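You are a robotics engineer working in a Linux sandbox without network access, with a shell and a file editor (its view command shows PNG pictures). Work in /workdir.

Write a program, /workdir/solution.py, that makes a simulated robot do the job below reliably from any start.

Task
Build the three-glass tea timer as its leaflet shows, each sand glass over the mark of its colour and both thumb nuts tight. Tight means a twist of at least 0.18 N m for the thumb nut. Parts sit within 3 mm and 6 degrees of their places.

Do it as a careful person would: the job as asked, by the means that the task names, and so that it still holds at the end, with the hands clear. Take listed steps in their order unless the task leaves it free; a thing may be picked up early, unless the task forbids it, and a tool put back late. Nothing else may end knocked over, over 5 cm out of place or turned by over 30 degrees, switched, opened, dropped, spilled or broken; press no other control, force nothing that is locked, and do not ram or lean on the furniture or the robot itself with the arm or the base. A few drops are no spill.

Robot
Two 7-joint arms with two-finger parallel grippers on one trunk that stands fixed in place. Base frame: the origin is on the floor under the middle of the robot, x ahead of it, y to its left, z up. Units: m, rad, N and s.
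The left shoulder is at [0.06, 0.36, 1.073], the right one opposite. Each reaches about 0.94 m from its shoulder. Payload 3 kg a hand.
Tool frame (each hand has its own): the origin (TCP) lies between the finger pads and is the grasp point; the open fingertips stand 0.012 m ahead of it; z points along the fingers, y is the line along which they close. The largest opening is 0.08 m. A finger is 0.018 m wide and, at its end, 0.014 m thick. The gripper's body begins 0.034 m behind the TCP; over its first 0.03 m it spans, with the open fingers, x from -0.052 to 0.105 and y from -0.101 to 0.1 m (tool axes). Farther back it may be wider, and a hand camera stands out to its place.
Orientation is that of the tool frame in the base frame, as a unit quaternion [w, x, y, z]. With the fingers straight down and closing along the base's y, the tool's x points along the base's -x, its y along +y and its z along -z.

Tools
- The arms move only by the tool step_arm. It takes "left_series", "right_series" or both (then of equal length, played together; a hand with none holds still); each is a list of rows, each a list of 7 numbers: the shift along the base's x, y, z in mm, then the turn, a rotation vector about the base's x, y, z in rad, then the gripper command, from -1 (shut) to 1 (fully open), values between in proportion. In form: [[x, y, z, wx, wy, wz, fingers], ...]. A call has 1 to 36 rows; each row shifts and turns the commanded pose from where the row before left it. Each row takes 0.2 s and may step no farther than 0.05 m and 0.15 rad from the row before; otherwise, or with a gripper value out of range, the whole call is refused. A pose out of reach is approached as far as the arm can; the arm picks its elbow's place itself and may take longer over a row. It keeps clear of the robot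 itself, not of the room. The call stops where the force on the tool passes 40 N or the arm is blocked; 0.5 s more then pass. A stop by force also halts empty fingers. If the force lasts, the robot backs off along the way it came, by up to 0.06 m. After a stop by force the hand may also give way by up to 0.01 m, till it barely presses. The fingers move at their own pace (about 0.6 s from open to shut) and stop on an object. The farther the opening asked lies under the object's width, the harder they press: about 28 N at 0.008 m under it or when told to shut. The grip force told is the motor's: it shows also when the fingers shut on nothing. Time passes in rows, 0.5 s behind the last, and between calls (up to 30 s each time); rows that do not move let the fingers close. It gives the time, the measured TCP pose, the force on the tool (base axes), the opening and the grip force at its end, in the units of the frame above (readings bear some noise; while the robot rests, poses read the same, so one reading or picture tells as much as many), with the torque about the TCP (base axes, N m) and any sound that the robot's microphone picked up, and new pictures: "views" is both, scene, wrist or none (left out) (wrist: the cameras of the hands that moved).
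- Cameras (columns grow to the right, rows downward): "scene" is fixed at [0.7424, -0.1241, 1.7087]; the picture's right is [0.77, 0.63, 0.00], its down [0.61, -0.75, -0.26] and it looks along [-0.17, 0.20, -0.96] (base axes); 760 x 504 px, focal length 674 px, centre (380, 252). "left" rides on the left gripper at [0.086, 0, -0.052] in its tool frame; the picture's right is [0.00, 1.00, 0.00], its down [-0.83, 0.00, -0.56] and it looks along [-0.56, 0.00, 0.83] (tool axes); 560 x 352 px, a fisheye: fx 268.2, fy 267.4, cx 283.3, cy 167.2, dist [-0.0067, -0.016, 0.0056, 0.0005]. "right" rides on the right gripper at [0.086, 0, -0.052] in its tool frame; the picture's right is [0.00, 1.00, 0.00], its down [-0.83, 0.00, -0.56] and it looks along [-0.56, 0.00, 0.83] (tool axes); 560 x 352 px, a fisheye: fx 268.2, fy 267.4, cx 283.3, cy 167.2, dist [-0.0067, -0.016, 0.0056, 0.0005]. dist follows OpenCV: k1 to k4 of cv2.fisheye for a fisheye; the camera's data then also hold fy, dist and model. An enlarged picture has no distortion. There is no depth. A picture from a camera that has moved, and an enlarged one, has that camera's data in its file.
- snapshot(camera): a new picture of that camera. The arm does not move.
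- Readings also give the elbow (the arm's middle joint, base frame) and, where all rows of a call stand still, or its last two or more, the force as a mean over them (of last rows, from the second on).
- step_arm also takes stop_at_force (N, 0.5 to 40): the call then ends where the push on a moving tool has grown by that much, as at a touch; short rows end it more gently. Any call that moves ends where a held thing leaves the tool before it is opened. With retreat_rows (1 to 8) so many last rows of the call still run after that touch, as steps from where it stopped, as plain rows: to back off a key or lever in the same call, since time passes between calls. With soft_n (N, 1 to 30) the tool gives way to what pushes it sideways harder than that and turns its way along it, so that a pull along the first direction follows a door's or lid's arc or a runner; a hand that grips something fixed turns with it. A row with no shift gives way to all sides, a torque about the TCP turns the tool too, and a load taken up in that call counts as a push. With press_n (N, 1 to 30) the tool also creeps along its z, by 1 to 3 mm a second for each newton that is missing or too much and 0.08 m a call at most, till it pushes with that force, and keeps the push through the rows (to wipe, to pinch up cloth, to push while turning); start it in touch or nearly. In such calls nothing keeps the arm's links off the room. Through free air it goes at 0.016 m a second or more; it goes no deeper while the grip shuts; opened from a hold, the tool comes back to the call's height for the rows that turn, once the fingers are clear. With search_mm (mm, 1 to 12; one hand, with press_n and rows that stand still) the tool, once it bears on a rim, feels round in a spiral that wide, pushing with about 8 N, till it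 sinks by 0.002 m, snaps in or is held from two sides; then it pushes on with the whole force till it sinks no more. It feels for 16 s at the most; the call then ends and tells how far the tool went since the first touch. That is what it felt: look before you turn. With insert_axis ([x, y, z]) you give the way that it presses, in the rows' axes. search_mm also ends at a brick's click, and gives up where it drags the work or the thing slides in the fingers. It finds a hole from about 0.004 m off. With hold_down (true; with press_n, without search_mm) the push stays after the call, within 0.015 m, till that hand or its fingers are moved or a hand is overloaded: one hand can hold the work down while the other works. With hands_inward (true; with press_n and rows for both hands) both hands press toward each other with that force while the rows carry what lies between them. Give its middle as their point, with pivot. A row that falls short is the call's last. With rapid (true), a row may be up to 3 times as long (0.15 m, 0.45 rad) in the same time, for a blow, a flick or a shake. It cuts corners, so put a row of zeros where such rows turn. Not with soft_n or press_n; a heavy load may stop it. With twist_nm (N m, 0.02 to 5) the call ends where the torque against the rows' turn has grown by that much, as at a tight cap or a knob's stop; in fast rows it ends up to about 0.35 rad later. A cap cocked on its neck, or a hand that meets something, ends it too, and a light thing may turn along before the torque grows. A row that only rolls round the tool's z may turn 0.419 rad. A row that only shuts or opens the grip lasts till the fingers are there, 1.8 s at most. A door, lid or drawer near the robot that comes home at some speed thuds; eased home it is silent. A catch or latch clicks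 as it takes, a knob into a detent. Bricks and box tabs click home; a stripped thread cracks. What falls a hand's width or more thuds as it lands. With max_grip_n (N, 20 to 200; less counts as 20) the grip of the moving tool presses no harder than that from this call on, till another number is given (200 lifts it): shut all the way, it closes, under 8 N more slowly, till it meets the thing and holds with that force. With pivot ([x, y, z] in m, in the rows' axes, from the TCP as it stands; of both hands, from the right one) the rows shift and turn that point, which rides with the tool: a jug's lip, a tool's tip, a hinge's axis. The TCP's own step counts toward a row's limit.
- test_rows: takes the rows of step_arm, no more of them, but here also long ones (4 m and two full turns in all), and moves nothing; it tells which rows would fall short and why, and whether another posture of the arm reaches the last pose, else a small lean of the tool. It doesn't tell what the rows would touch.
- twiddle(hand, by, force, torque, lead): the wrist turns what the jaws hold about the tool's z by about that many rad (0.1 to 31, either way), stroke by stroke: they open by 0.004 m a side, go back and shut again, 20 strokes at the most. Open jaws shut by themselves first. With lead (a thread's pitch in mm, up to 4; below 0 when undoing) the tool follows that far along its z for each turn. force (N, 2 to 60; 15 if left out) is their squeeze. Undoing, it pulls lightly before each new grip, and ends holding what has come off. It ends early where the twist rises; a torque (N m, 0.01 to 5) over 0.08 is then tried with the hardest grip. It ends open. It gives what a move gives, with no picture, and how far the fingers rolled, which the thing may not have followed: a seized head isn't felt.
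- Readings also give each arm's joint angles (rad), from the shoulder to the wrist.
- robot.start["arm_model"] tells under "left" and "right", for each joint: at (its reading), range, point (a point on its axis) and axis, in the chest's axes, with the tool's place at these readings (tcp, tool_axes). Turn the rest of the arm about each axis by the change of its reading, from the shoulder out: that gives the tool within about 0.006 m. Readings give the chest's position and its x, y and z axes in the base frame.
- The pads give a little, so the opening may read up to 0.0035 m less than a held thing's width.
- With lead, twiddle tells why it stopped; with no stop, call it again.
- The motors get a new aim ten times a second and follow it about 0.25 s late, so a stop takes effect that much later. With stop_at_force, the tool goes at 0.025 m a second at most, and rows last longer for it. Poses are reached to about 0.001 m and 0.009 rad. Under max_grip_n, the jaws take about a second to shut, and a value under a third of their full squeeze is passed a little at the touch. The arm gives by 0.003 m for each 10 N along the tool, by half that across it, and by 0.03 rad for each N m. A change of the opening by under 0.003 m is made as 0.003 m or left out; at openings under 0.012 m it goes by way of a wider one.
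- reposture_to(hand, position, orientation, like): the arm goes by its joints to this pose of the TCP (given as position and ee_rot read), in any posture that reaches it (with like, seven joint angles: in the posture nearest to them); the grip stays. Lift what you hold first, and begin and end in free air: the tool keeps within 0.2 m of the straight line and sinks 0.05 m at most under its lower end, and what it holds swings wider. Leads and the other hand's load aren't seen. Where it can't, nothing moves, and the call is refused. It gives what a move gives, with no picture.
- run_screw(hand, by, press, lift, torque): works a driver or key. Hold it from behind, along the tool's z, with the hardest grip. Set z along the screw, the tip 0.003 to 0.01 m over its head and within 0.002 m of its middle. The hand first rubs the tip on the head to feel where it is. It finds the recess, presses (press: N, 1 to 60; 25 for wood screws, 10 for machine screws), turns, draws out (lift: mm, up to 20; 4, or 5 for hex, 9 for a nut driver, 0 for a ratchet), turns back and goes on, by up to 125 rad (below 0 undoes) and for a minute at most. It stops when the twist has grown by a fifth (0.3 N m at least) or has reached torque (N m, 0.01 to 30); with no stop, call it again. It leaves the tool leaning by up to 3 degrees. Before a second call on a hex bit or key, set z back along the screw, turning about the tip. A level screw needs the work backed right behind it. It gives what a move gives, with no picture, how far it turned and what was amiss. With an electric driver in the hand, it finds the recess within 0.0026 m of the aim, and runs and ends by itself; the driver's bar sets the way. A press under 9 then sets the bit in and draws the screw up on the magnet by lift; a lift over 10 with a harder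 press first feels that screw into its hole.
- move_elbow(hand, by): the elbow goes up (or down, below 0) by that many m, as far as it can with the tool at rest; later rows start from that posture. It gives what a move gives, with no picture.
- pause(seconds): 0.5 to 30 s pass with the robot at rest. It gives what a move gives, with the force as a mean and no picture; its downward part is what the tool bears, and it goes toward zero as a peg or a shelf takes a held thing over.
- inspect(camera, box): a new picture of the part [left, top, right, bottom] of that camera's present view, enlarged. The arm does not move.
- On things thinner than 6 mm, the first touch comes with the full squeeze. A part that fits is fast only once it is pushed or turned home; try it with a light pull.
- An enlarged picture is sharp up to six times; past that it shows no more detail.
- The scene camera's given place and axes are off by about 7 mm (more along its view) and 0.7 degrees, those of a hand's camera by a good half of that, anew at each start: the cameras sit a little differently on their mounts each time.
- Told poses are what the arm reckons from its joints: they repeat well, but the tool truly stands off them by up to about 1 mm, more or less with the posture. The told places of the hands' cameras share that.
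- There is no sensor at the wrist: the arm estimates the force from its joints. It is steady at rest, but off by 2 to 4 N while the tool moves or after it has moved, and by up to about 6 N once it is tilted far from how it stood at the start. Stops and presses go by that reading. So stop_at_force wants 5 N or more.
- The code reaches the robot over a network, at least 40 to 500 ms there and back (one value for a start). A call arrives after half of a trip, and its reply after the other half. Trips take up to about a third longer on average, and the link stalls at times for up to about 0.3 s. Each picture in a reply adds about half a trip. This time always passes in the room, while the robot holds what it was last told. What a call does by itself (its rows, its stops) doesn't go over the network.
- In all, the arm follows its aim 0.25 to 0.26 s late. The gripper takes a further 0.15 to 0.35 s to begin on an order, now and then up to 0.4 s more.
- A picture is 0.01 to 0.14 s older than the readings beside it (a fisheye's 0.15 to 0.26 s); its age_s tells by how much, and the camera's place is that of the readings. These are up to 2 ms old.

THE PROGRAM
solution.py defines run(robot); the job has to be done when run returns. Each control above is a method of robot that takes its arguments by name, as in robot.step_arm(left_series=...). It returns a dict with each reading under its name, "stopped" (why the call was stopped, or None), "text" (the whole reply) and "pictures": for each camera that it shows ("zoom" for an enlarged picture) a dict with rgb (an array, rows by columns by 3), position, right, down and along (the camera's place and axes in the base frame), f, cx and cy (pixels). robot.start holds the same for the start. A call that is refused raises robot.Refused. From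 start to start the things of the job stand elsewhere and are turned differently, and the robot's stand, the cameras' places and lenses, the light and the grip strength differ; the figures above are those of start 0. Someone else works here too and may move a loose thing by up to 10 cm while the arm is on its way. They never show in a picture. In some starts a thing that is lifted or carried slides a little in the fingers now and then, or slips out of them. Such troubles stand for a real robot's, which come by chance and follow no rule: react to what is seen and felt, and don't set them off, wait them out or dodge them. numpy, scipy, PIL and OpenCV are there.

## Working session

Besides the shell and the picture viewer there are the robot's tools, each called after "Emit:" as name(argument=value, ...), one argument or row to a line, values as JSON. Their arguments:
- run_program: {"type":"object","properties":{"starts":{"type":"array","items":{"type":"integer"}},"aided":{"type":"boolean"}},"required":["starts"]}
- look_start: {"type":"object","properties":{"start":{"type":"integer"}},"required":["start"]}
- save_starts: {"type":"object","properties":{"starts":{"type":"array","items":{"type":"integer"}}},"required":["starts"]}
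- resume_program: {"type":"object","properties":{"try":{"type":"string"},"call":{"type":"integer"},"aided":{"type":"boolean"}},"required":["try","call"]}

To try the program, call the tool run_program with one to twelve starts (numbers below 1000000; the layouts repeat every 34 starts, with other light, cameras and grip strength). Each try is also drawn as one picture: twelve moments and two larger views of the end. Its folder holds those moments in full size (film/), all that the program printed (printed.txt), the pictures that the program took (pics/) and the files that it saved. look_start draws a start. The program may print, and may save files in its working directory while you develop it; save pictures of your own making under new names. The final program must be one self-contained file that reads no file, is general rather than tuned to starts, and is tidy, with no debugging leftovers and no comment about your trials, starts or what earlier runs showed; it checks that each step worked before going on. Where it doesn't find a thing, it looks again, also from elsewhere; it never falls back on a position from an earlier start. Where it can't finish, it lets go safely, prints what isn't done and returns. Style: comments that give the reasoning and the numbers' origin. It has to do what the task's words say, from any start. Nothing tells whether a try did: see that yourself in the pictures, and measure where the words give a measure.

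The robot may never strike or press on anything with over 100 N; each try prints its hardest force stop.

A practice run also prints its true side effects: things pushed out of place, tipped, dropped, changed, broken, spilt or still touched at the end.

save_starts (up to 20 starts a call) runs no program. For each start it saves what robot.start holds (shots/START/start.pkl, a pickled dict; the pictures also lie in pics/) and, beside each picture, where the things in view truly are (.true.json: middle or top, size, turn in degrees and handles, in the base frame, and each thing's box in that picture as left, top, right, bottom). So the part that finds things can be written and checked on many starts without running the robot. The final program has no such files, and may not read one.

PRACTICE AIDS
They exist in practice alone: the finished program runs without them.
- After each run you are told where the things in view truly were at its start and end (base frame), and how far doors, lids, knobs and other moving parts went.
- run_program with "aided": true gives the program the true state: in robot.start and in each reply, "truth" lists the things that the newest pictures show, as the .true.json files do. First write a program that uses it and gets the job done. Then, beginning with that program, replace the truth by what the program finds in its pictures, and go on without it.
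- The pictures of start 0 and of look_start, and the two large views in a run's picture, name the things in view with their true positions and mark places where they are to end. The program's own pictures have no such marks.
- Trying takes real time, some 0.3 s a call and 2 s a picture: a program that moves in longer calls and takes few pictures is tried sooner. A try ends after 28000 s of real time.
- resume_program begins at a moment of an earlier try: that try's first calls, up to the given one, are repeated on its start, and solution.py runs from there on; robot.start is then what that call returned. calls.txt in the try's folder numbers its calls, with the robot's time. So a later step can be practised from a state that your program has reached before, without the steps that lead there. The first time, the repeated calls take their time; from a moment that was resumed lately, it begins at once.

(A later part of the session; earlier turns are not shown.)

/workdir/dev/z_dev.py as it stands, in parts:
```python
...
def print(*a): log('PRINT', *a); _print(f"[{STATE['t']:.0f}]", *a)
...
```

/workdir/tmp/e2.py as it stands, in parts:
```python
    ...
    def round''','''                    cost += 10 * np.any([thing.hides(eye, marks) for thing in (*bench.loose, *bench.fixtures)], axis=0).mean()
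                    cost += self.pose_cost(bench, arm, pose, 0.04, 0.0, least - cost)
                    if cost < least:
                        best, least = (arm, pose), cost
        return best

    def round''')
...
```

Emit:
run_program(
  starts=[2051,3075,3078,3080,3083,3085,3086,3088,3089,3090,3092],
)

```text
start 2051: the program ran to its end; ended at 1670 s after 1141 calls; force stops 0; side effects: none; picture: runs/038_start2051/film.png
truly, at the start (base frame, m): timer base middle [0.64, 0.082, 0.793], turned -154.0 degrees; green sand glass middle [0.458, -0.061, 0.787], turned 6.0 degrees; yellow sand glass middle [0.327, -0.075, 0.787], turned 6.0 degrees; red sand glass middle [0.393, -0.068, 0.787], turned 6.0 degrees; timer pillar middle [0.685, -0.103, 0.787], turned -1.0 degrees; timer pillar middle [0.755, -0.105, 0.787], turned -1.0 degrees; timer top bar middle [0.418, 0.119, 0.751], turned -18.0 degrees; thumb nut middle [0.55, -0.089, 0.738], turned -7.0 degrees; thumb nut middle [0.85, 0.074, 0.738], turned -140.0 degrees; leaflet middle [0.543, 0.293, 0.863], turned 3.0 degrees; peg board middle [0.72, -0.104, 0.747], turned -1.0 degrees; ribbed rest middle [0.418, 0.119, 0.738], turned -18.0 degrees; sand glass rack middle [0.393, -0.068, 0.738], turned 6.0 degrees; small tea syrup bottle middle [0.92, 0.052, 0.79], turned 0.0 degrees
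truly, at the end (base frame, m): timer base middle [0.589, 0.058, 0.793], turned -73.0 degrees; green sand glass middle [0.579, 0.089, 0.793], turned 68.0 degrees; yellow sand glass middle [0.588, 0.059, 0.793], turned 53.0 degrees; red sand glass middle [0.597, 0.028, 0.793], turned 37.0 degrees; timer pillar middle [0.606, -0.003, 0.793], turned 32.0 degrees; timer pillar middle [0.57, 0.119, 0.793], turned 47.0 degrees; timer top bar middle [0.588, 0.058, 0.843], turned 107.0 degrees; thumb nut middle [0.607, -0.003, 0.856], turned -96.0 degrees; thumb nut middle [0.57, 0.12, 0.856], turned -41.0 degrees
Looking again: the nut is not where it was.
The timer is built; its nuts bore 0.18 and 0.22 N m.

start 3075: the program ran to its end; ended at 1106 s after 667 calls; force stops 0; side effects: none; picture: runs/038_start3075/film.png
truly, at the start (base frame, m): timer base middle [0.779, 0.162, 0.793], turned 2.0 degrees; green sand glass middle [0.502, -0.029, 0.787], turned -5.0 degrees; yellow sand glass middle [0.371, -0.019, 0.787], turned -5.0 degrees; red sand glass middle [0.437, -0.024, 0.787], turned -5.0 degrees; timer pillar middle [0.703, 0.038, 0.787], turned 20.0 degrees; timer pillar middle [0.769, 0.061, 0.787], turned 20.0 degrees; timer top bar middle [0.401, 0.169, 0.751], turned -3.0 degrees; thumb nut middle [0.783, -0.037, 0.738], turned 149.0 degrees; thumb nut middle [0.581, -0.046, 0.738], turned 0.0 degrees; leaflet middle [0.651, 0.403, 0.863], turned 15.0 degrees; ribbed rest middle [0.401, 0.169, 0.738], turned -3.0 degrees; sand glass rack middle [0.437, -0.024, 0.738], turned -5.0 degrees; peg board middle [0.736, 0.05, 0.747], turned 20.0 degrees
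truly, at the end (base frame, m): timer base middle [0.606, 0.098, 0.793], turned 111.0 degrees; green sand glass middle [0.617, 0.068, 0.793], turned -15.0 degrees; yellow sand glass middle [0.605, 0.098, 0.793], turned -46.0 degrees; red sand glass middle [0.594, 0.128, 0.793], turned -14.0 degrees; timer pillar middle [0.583, 0.158, 0.793], turned 54.0 degrees; timer pillar middle [0.628, 0.039, 0.793], turned 30.0 degrees; timer top bar middle [0.605, 0.098, 0.843], turned -69.0 degrees; thumb nut middle [0.583, 0.158, 0.856], turned -113.0 degrees; thumb nut middle [0.629, 0.038, 0.856], turned 42.0 degrees
The timer is built; its nuts bore 0.26 and 0.23 N m.

start 3078: the program ran to its end; ended at 1218 s after 706 calls; force stops 0; side effects: none; picture: runs/038_start3078/film.png
truly, at the start (base frame, m): timer base middle [0.64, 0.038, 0.793], turned 12.0 degrees; green sand glass middle [0.485, -0.098, 0.787], turned -4.0 degrees; yellow sand glass middle [0.353, -0.089, 0.787], turned -4.0 degrees; red sand glass middle [0.419, -0.093, 0.787], turned -4.0 degrees; timer pillar middle [0.823, 0.12, 0.787], turned -3.0 degrees; timer pillar middle [0.893, 0.116, 0.787], turned -3.0 degrees; timer top bar middle [0.389, 0.097, 0.751], turned 24.0 degrees; thumb nut middle [0.771, -0.041, 0.738], turned 15.0 degrees; thumb nut middle [0.623, 0.117, 0.738], turned 56.0 degrees; ribbed rest middle [0.389, 0.097, 0.738], turned 24.0 degrees; leaflet middle [0.689, 0.31, 0.863], turned 10.0 degrees; sand glass rack middle [0.419, -0.093, 0.738], turned -4.0 degrees; small tea syrup bottle middle [0.97, 0.052, 0.79], turned 0.0 degrees; peg board middle [0.858, 0.118, 0.747], turned -3.0 degrees
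truly, at the end (base frame, m): timer base middle [0.572, 0.0, 0.793], turned 110.0 degrees; green sand glass middle [0.583, -0.031, 0.793], turned 3.0 degrees; yellow sand glass middle [0.572, -0.001, 0.793], turned -44.0 degrees; red sand glass middle [0.561, 0.03, 0.793], turned -11.0 degrees; timer pillar middle [0.594, -0.06, 0.793], turned -25.0 degrees; timer pillar middle [0.55, 0.06, 0.793], turned 139.0 degrees; timer top bar middle [0.572, 0.0, 0.843], turned -70.0 degrees; thumb nut middle [0.594, -0.06, 0.856], turned 84.0 degrees; thumb nut middle [0.55, 0.06, 0.856], turned 67.0 degrees
The timer is built; its nuts bore 0.24 and 0.23 N m.

start 3080: the program ran to its end; ended at 1960 s after 1040 calls; force stops 5, the hardest at 40 N; side effects: none; picture: runs/038_start3080/film.png
truly, at the start (base frame, m): timer base middle [0.632, -0.047, 0.793], turned 99.0 degrees; green sand glass middle [0.479, -0.086, 0.787], turned -5.0 degrees; yellow sand glass middle [0.347, -0.075, 0.787], turned -5.0 degrees; red sand glass middle [0.413, -0.081, 0.787], turned -5.0 degrees; timer pillar middle [0.762, -0.062, 0.787], turned 23.0 degrees; timer pillar middle [0.827, -0.034, 0.787], turned 23.0 degrees; timer top bar middle [0.393, 0.005, 0.751], turned -10.0 degrees; thumb nut middle [0.544, 0.011, 0.738], turned -171.0 degrees; thumb nut middle [0.619, 0.078, 0.738], turned -51.0 degrees; leaflet middle [0.547, 0.258, 0.863], turned 13.0 degrees; ribbed rest middle [0.393, 0.005, 0.738], turned -10.0 degrees; peg board middle [0.794, -0.048, 0.747], turned 23.0 degrees; sand glass rack middle [0.413, -0.081, 0.738], turned -5.0 degrees
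truly, at the end (base frame, m): timer base middle [0.635, -0.042, 0.793], turned 90.0 degrees; green sand glass middle [0.635, -0.074, 0.793], turned 42.0 degrees; yellow sand glass middle [0.636, -0.042, 0.793], turned 25.0 degrees; red sand glass middle [0.635, -0.009, 0.793], turned 25.0 degrees; timer pillar middle [0.636, -0.105, 0.793], turned 10.0 degrees; timer pillar middle [0.635, 0.022, 0.793], turned 25.0 degrees; timer top bar middle [0.635, -0.042, 0.843], turned 91.0 degrees; thumb nut middle [0.636, -0.106, 0.856], turned -93.0 degrees; thumb nut middle [0.635, 0.022, 0.856], turned 59.0 degrees
The timer is built; its nuts bore 0.22 and 0.19 N m.

start 3083: the program ran to its end; ended at 1196 s after 680 calls; force stops 0; side effects: none; picture: runs/038_start3083/film.png
truly, at the start (base frame, m): timer base middle [0.372, 0.096, 0.793], turned -168.0 degrees; green sand glass middle [0.546, -0.09, 0.787], turned 0.0 degrees; yellow sand glass middle [0.414, -0.091, 0.787], turned 0.0 degrees; red sand glass middle [0.48, -0.09, 0.787], turned 0.0 degrees; timer pillar middle [0.689, 0.005, 0.787], turned -9.0 degrees; timer pillar middle [0.758, -0.006, 0.787], turned -9.0 degrees; timer top bar middle [0.352, -0.014, 0.751], turned 0.0 degrees; thumb nut middle [0.605, 0.01, 0.738], turned 163.0 degrees; thumb nut middle [0.832, -0.052, 0.738], turned -54.0 degrees; leaflet middle [0.644, 0.284, 0.863], turned 4.0 degrees; sand glass rack middle [0.48, -0.09, 0.738], turned 0.0 degrees; peg board middle [0.724, -0.001, 0.747], turned -9.0 degrees; ribbed rest middle [0.352, -0.014, 0.738], turned 0.0 degrees; small tea syrup bottle middle [0.92, 0.052, 0.79], turned 0.0 degrees
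truly, at the end (base frame, m): timer base middle [0.563, 0.051, 0.793], turned 56.0 degrees; green sand glass middle [0.544, 0.024, 0.793], turned -138.0 degrees; yellow sand glass middle [0.562, 0.051, 0.793], turned -138.0 degrees; red sand glass middle [0.58, 0.077, 0.793], turned -123.0 degrees; timer pillar middle [0.527, -0.002, 0.793], turned -133.0 degrees; timer pillar middle [0.598, 0.104, 0.793], turned -115.0 degrees; timer top bar middle [0.562, 0.051, 0.843], turned -124.0 degrees; thumb nut middle [0.598, 0.104, 0.856], turned 63.0 degrees; thumb nut middle [0.527, -0.002, 0.856], turned 20.0 degrees
The timer is built; its nuts bore 0.23 and 0.24 N m.

start 3085: the program ran to its end; ended at 1252 s after 855 calls; force stops 1, the hardest at 40 N; side effects: none; picture: runs/038_start3085/film.png
truly, at the start (base frame, m): timer base middle [0.514, 0.054, 0.793], turned 89.0 degrees; green sand glass middle [0.515, -0.08, 0.787], turned 10.0 degrees; yellow sand glass middle [0.385, -0.102, 0.787], turned 10.0 degrees; red sand glass middle [0.45, -0.091, 0.787], turned 10.0 degrees; timer pillar middle [0.772, 0.111, 0.787], turned 11.0 degrees; timer pillar middle [0.841, 0.124, 0.787], turned 11.0 degrees; timer top bar middle [0.387, 0.018, 0.751], turned 9.0 degrees; thumb nut middle [0.715, -0.077, 0.738], turned -135.0 degrees; thumb nut middle [0.655, -0.036, 0.738], turned -112.0 degrees; leaflet middle [0.559, 0.32, 0.863], turned 9.0 degrees; sand glass rack middle [0.45, -0.091, 0.738], turned 10.0 degrees; peg board middle [0.806, 0.118, 0.747], turned 11.0 degrees; ribbed rest middle [0.387, 0.018, 0.738], turned 9.0 degrees
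truly, at the end (base frame, m): timer base middle [0.511, 0.058, 0.793], turned 111.0 degrees; green sand glass middle [0.523, 0.027, 0.793], turned -2.0 degrees; yellow sand glass middle [0.511, 0.058, 0.793], turned 1.0 degrees; red sand glass middle [0.5, 0.088, 0.793], turned -29.0 degrees; timer pillar middle [0.488, 0.117, 0.793], turned 16.0 degrees; timer pillar middle [0.534, -0.002, 0.793], turned 3.0 degrees; timer top bar middle [0.511, 0.058, 0.843], turned -69.0 degrees; thumb nut middle [0.534, -0.002, 0.856], turned -41.0 degrees; thumb nut middle [0.489, 0.117, 0.856], turned -14.0 degrees
The timer is built; its nuts bore 0.23 and 0.24 N m.

start 3086: the program ran to its end; ended at 1650 s after 937 calls; force stops 0; side effects: none; picture: runs/038_start3086/film.png
truly, at the start (base frame, m): timer base middle [0.696, 0.107, 0.793], turned 92.0 degrees; green sand glass middle [0.618, 0.274, 0.787], turned -95.0 degrees; yellow sand glass middle [0.629, 0.406, 0.787], turned -95.0 degrees; red sand glass middle [0.624, 0.34, 0.787], turned -95.0 degrees; timer pillar middle [0.67, -0.059, 0.787], turned -108.0 degrees; timer pillar middle [0.649, -0.126, 0.787], turned -108.0 degrees; timer top bar middle [0.703, 0.339, 0.751], turned -94.0 degrees; thumb nut middle [0.564, 0.104, 0.738], turned -73.0 degrees; thumb nut middle [0.62, -0.225, 0.738], turned -153.0 degrees; small hibiscus syrup bottle middle [0.662, -0.3, 0.79], turned -90.0 degrees; small tea syrup bottle middle [0.752, -0.22, 0.79], turned -90.0 degrees; peg board middle [0.66, -0.092, 0.747], turned -108.0 degrees; small mint syrup bottle middle [0.792, -0.3, 0.79], turned -90.0 degrees; sand glass rack middle [0.624, 0.34, 0.738], turned -95.0 degrees; ribbed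 rest middle [0.703, 0.339, 0.738], turned -94.0 degrees; syrup holder middle [0.862, -0.47, 0.748], turned -90.0 degrees
truly, at the end (base frame, m): timer base middle [0.696, 0.103, 0.793], turned 80.0 degrees; green sand glass middle [0.69, 0.071, 0.793], turned -164.0 degrees; yellow sand glass middle [0.695, 0.103, 0.793], turned -178.0 degrees; red sand glass middle [0.701, 0.135, 0.793], turned 149.0 degrees; timer pillar middle [0.707, 0.166, 0.793], turned -61.0 degrees; timer pillar middle [0.685, 0.04, 0.793], turned -105.0 degrees; timer top bar middle [0.696, 0.103, 0.843], turned 80.0 degrees; thumb nut middle [0.707, 0.166, 0.856], turned -73.0 degrees; thumb nut middle [0.685, 0.04, 0.856], turned -38.0 degrees
The timer is built; its nuts bore 0.32 and 0.20 N m.

start 3088: the program ran to its end; ended at 1040 s after 628 calls; force stops 0; side effects: none; picture: runs/038_start3088/film.png
truly, at the start (base frame, m): timer base middle [0.766, 0.128, 0.793], turned -91.0 degrees; green sand glass middle [0.63, 0.207, 0.787], turned -86.0 degrees; yellow sand glass middle [0.62, 0.338, 0.787], turned -86.0 degrees; red sand glass middle [0.625, 0.272, 0.787], turned -86.0 degrees; timer pillar middle [0.701, -0.06, 0.787], turned -126.0 degrees; timer pillar middle [0.66, -0.117, 0.787], turned -126.0 degrees; timer top bar middle [0.751, 0.355, 0.751], turned -89.0 degrees; thumb nut middle [0.587, 0.139, 0.738], turned 73.0 degrees; thumb nut middle [0.607, -0.228, 0.738], turned 96.0 degrees; small hibiscus syrup bottle middle [0.662, -0.3, 0.79], turned -90.0 degrees; small tea syrup bottle middle [0.752, -0.22, 0.79], turned -90.0 degrees; peg board middle [0.68, -0.088, 0.747], turned -126.0 degrees; sand glass rack middle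 [0.625, 0.272, 0.738], turned -86.0 degrees; small mint syrup bottle middle [0.792, -0.3, 0.79], turned -90.0 degrees; ribbed rest middle [0.751, 0.355, 0.738], turned -89.0 degrees
truly, at the end (base frame, m): timer base middle [0.722, 0.082, 0.793], turned -97.0 degrees; green sand glass middle [0.727, 0.115, 0.793], turned 142.0 degrees; yellow sand glass middle [0.723, 0.083, 0.793], turned 129.0 degrees; red sand glass middle [0.718, 0.051, 0.793], turned -156.0 degrees; timer pillar middle [0.714, 0.019, 0.793], turned -114.0 degrees; timer pillar middle [0.731, 0.146, 0.793], turned -57.0 degrees; timer top bar middle [0.722, 0.083, 0.843], turned 83.0 degrees; thumb nut middle [0.731, 0.146, 0.856], turned -31.0 degrees; thumb nut middle [0.714, 0.019, 0.856], turned 119.0 degrees
The timer is built; its nuts bore 0.35 and 0.31 N m.

start 3089: the program ran to its end; ended at 1260 s after 746 calls; force stops 0; side effects: none; picture: runs/038_start3089/film.png
truly, at the start (base frame, m): timer base middle [0.624, 0.072, 0.793], turned -89.0 degrees; green sand glass middle [0.567, -0.106, 0.787], turned 0.0 degrees; yellow sand glass middle [0.435, -0.107, 0.787], turned 0.0 degrees; red sand glass middle [0.501, -0.107, 0.787], turned 0.0 degrees; timer pillar middle [0.807, 0.068, 0.787], turned 8.0 degrees; timer pillar middle [0.877, 0.077, 0.787], turned 8.0 degrees; timer top bar middle [0.477, 0.085, 0.751], turned 20.0 degrees; thumb nut middle [0.693, -0.084, 0.738], turned 144.0 degrees; thumb nut middle [0.624, -0.095, 0.738], turned 5.0 degrees; sand glass rack middle [0.501, -0.107, 0.738], turned 0.0 degrees; ribbed rest middle [0.477, 0.085, 0.738], turned 20.0 degrees; leaflet middle [0.754, 0.346, 0.863], turned -12.0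 degrees
truly, at the end (base frame, m): timer base middle [0.624, 0.068, 0.793], turned -96.0 degrees; green sand glass middle [0.627, 0.1, 0.793], turned -35.0 degrees; yellow sand glass middle [0.624, 0.067, 0.793], turned -66.0 degrees; red sand glass middle [0.621, 0.036, 0.793], turned -36.0 degrees; timer pillar middle [0.618, 0.005, 0.793], turned 2.0 degrees; timer pillar middle [0.63, 0.131, 0.793], turned -178.0 degrees; timer top bar middle [0.624, 0.068, 0.843], turned -95.0 degrees; thumb nut middle [0.631, 0.132, 0.856], turned -94.0 degrees; thumb nut middle [0.618, 0.004, 0.856], turned 39.0 degrees
The timer is built; its nuts bore 0.23 and 0.20 N m.

start 3090: the program ran to its end; ended at 1600 s after 970 calls; force stops 2, the hardest at 40 N; side effects: none; picture: runs/038_start3090/film.png
truly, at the start (base frame, m): timer base middle [0.614, 0.056, 0.793], turned 103.0 degrees; green sand glass middle [0.574, -0.079, 0.787], turned -1.0 degrees; yellow sand glass middle [0.442, -0.076, 0.787], turned -1.0 degrees; red sand glass middle [0.508, -0.077, 0.787], turned -1.0 degrees; timer pillar middle [0.778, -0.012, 0.787], turned -32.0 degrees; timer pillar middle [0.837, -0.05, 0.787], turned -32.0 degrees; timer top bar middle [0.335, 0.097, 0.751], turned -19.0 degrees; thumb nut middle [0.746, -0.121, 0.738], turned 165.0 degrees; thumb nut middle [0.772, 0.104, 0.738], turned 122.0 degrees; leaflet middle [0.533, 0.316, 0.863], turned -17.0 degrees; sand glass rack middle [0.508, -0.077, 0.738], turned -1.0 degrees; ribbed rest middle [0.335, 0.097, 0.738], turned -19.0 degrees; peg board middle [0.807, -0.031, 0.747], turned -32.0 degrees
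truly, at the end (base frame, m): timer base middle [0.659, -0.019, 0.793], turned 97.0 degrees; green sand glass middle [0.663, -0.052, 0.793], turned 50.0 degrees; yellow sand glass middle [0.659, -0.02, 0.793], turned 49.0 degrees; red sand glass middle [0.655, 0.012, 0.793], turned 36.0 degrees; timer pillar middle [0.667, -0.083, 0.793], turned -36.0 degrees; timer pillar middle [0.651, 0.043, 0.793], turned -24.0 degrees; timer top bar middle [0.659, -0.02, 0.843], turned 97.0 degrees; thumb nut middle [0.651, 0.044, 0.856], turned -80.0 degrees; thumb nut middle [0.667, -0.083, 0.856], turned 74.0 degrees; leaflet middle [0.533, 0.316, 0.863], turned -17.0 degrees
The timer is built; its nuts bore 0.22 and 0.18 N m.

start 3092: the program ran to its end; ended at 1612 s after 881 calls; force stops 0; side effects: none; picture: runs/038_start3092/film.png
truly, at the start (base frame, m): timer base middle [0.635, 0.066, 0.793], turned -53.0 degrees; green sand glass middle [0.508, -0.049, 0.787], turned 1.0 degrees; yellow sand glass middle [0.376, -0.052, 0.787], turned 1.0 degrees; red sand glass middle [0.442, -0.051, 0.787], turned 1.0 degrees; timer pillar middle [0.82, -0.022, 0.787], turned 27.0 degrees; timer pillar middle [0.883, 0.01, 0.787], turned 27.0 degrees; timer top bar middle [0.446, 0.146, 0.751], turned -17.0 degrees; thumb nut middle [0.744, 0.195, 0.738], turned 111.0 degrees; thumb nut middle [0.689, 0.208, 0.738], turned -166.0 degrees; leaflet middle [0.757, 0.371, 0.863], turned 3.0 degrees; sand glass rack middle [0.442, -0.051, 0.738], turned 1.0 degrees; ribbed rest middle [0.446, 0.146, 0.738], turned -17.0 degrees; peg board middle [0.851, -0.006, 0.747], turned 27.0 degrees
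truly, at the end (base frame, m): timer base middle [0.657, -0.002, 0.793], turned 0.0 degrees; green sand glass middle [0.626, -0.003, 0.793], turned 2.0 degrees; yellow sand glass middle [0.658, -0.003, 0.793], turned 2.0 degrees; red sand glass middle [0.689, -0.003, 0.793], turned -28.0 degrees; timer pillar middle [0.721, -0.003, 0.793], turned 89.0 degrees; timer pillar middle [0.594, -0.003, 0.793], turned -97.0 degrees; timer top bar middle [0.658, -0.003, 0.843], turned 0.0 degrees; thumb nut middle [0.87, 0.25, 0.743], turned 68.0 degrees; thumb nut middle [0.593, -0.003, 0.861], turned -72.0 degrees
Looking again: the pillar is not in the fingers.
Looking again: the bar is not in the fingers.
Looking again: the nut is not in the fingers.
Looking again: the nut is not in the fingers.
Looking again: the nut is not in the fingers.
Looking again: the nut is not where it was.
Looking again: no nut is to be seen within reach.
Looking again: no nut is to be seen within reach.
Looking again: no nut is to be seen within reach.
Looking again: no nut is to be seen within reach.
Looking again: no nut is to be seen within reach.
Looking again: no nut is to be seen within reach.
Looking again: no nut is to be seen within reach.
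Looking again: no nut is to be seen within reach.
Not done, or not shown to be: fit a nut, tighten a nut (it bore 0.00 N m), tighten a nut (it bore 0.00 N m).
```

View /workdir/runs/038_start3092/film.png

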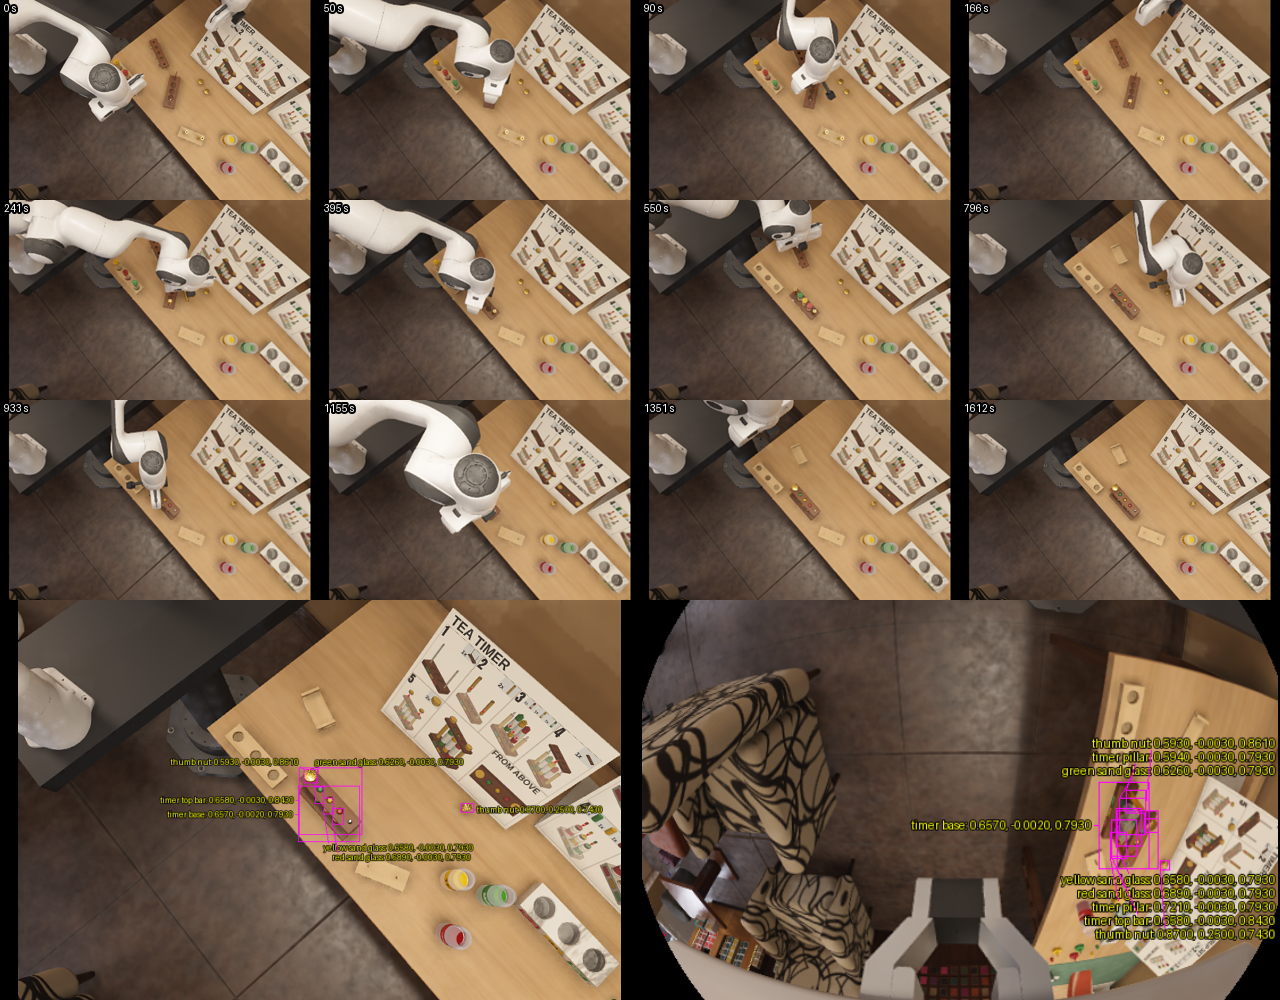

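View /workdir/runs/038_start3090/film.png

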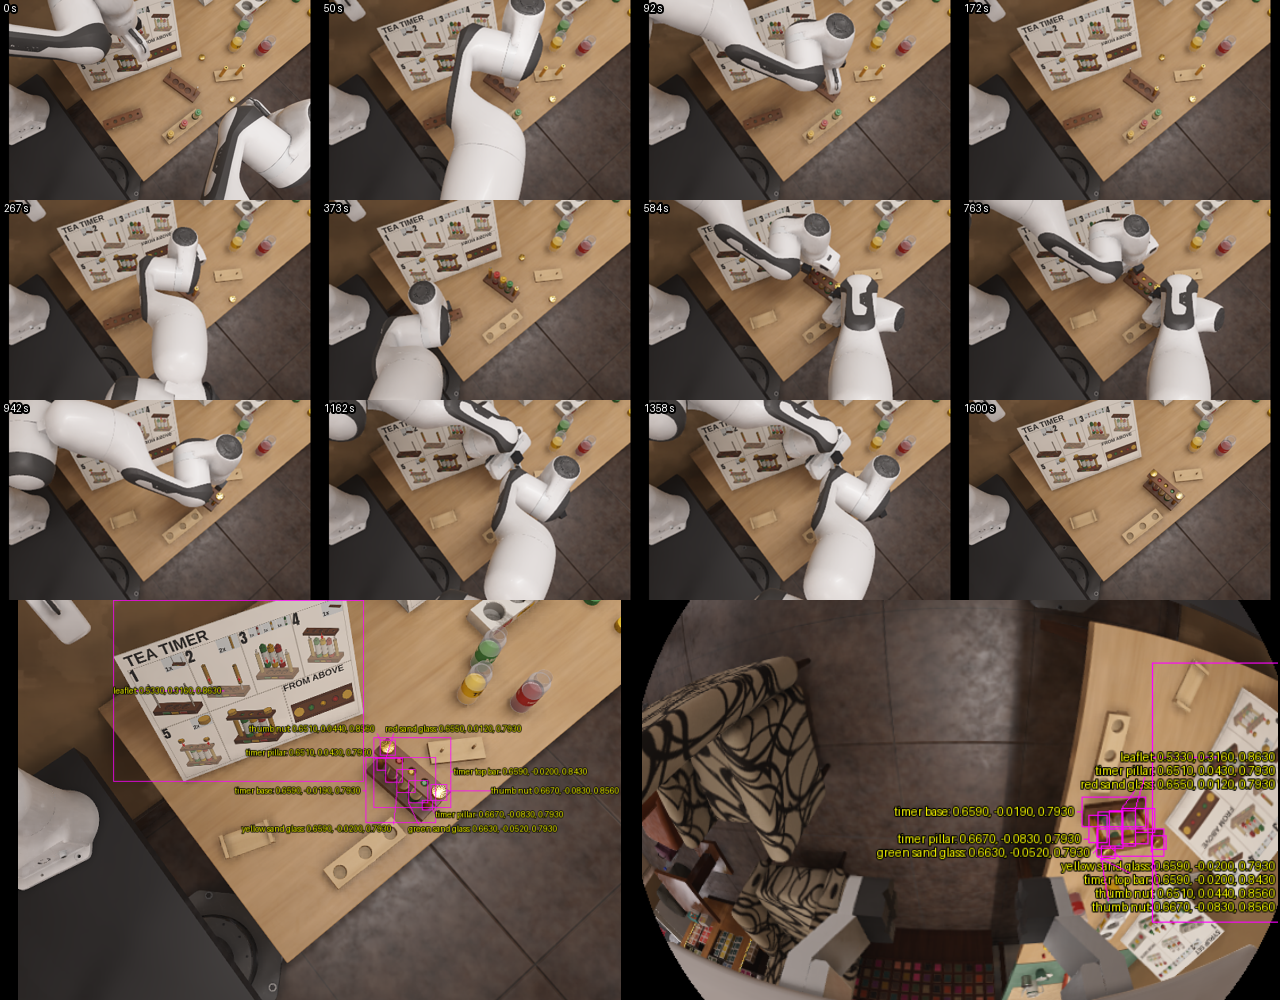

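```bash
cd /workdir; cmp solution.py runs/038_start3075/solution.py && echo "delivered file = file that was run"; python3 - <<'EOF'
import numpy as np
# base x, y, yaw; green; yellow; red: from the end states reported for the nine built timers
E={3075:(.606,.098,111,.617,.068,.605,.098,.594,.128),3078:(.572,0,110,.583,-.031,.572,-.001,.561,.03),3080:(.635,-.042,90,.635,-.074,.636,-.042,.635,-.009),
3083:(.563,.051,56,.544,.024,.562,.051,.58,.077),3085:(.511,.058,111,.523,.027,.511,.058,.5,.088),3086:(.696,.103,80,.69,.071,.695,.103,.701,.135),
3088:(.766-.044,.082,-97,.727,.115,.723,.083,.718,.051),3089:(.624,.068,-96,.627,.1,.624,.067,.621,.036),3090:(.659,-.019,97,.663,-.052,.659,-.02,.655,.012)}
for k,v in E.items():
    u=np.array([np.cos(np.radians(v[2])),np.sin(np.radians(v[2]))]); b=np.array(v[:2])
    print(k,[round(1000*np.linalg.norm(np.array(v[3+2*i:5+2*i])-b-u*0.032*(i-1)),1) for i in range(3)])
EOF
```

```text
delivered file = file that was run
3075 [np.float64(0.5), np.float64(1.0), np.float64(0.5)]
3078 [np.float64(0.9), np.float64(1.0), np.float64(0.1)]
3080 [np.float64(0.0), np.float64(1.0), np.float64(1.0)]
3083 [np.float64(1.2), np.float64(1.0), np.float64(1.0)]
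3085 [np.float64(1.2), np.float64(0.0), np.float64(0.5)]
3086 [np.float64(0.7), np.float64(1.0), np.float64(0.7)]
3088 [np.float64(1.7), np.float64(1.4), np.float64(0.8)]
3089 [np.float64(0.4), np.float64(1.0), np.float64(0.4)]
3090 [np.float64(1.2), np.float64(1.0), np.float64(0.8)]
```

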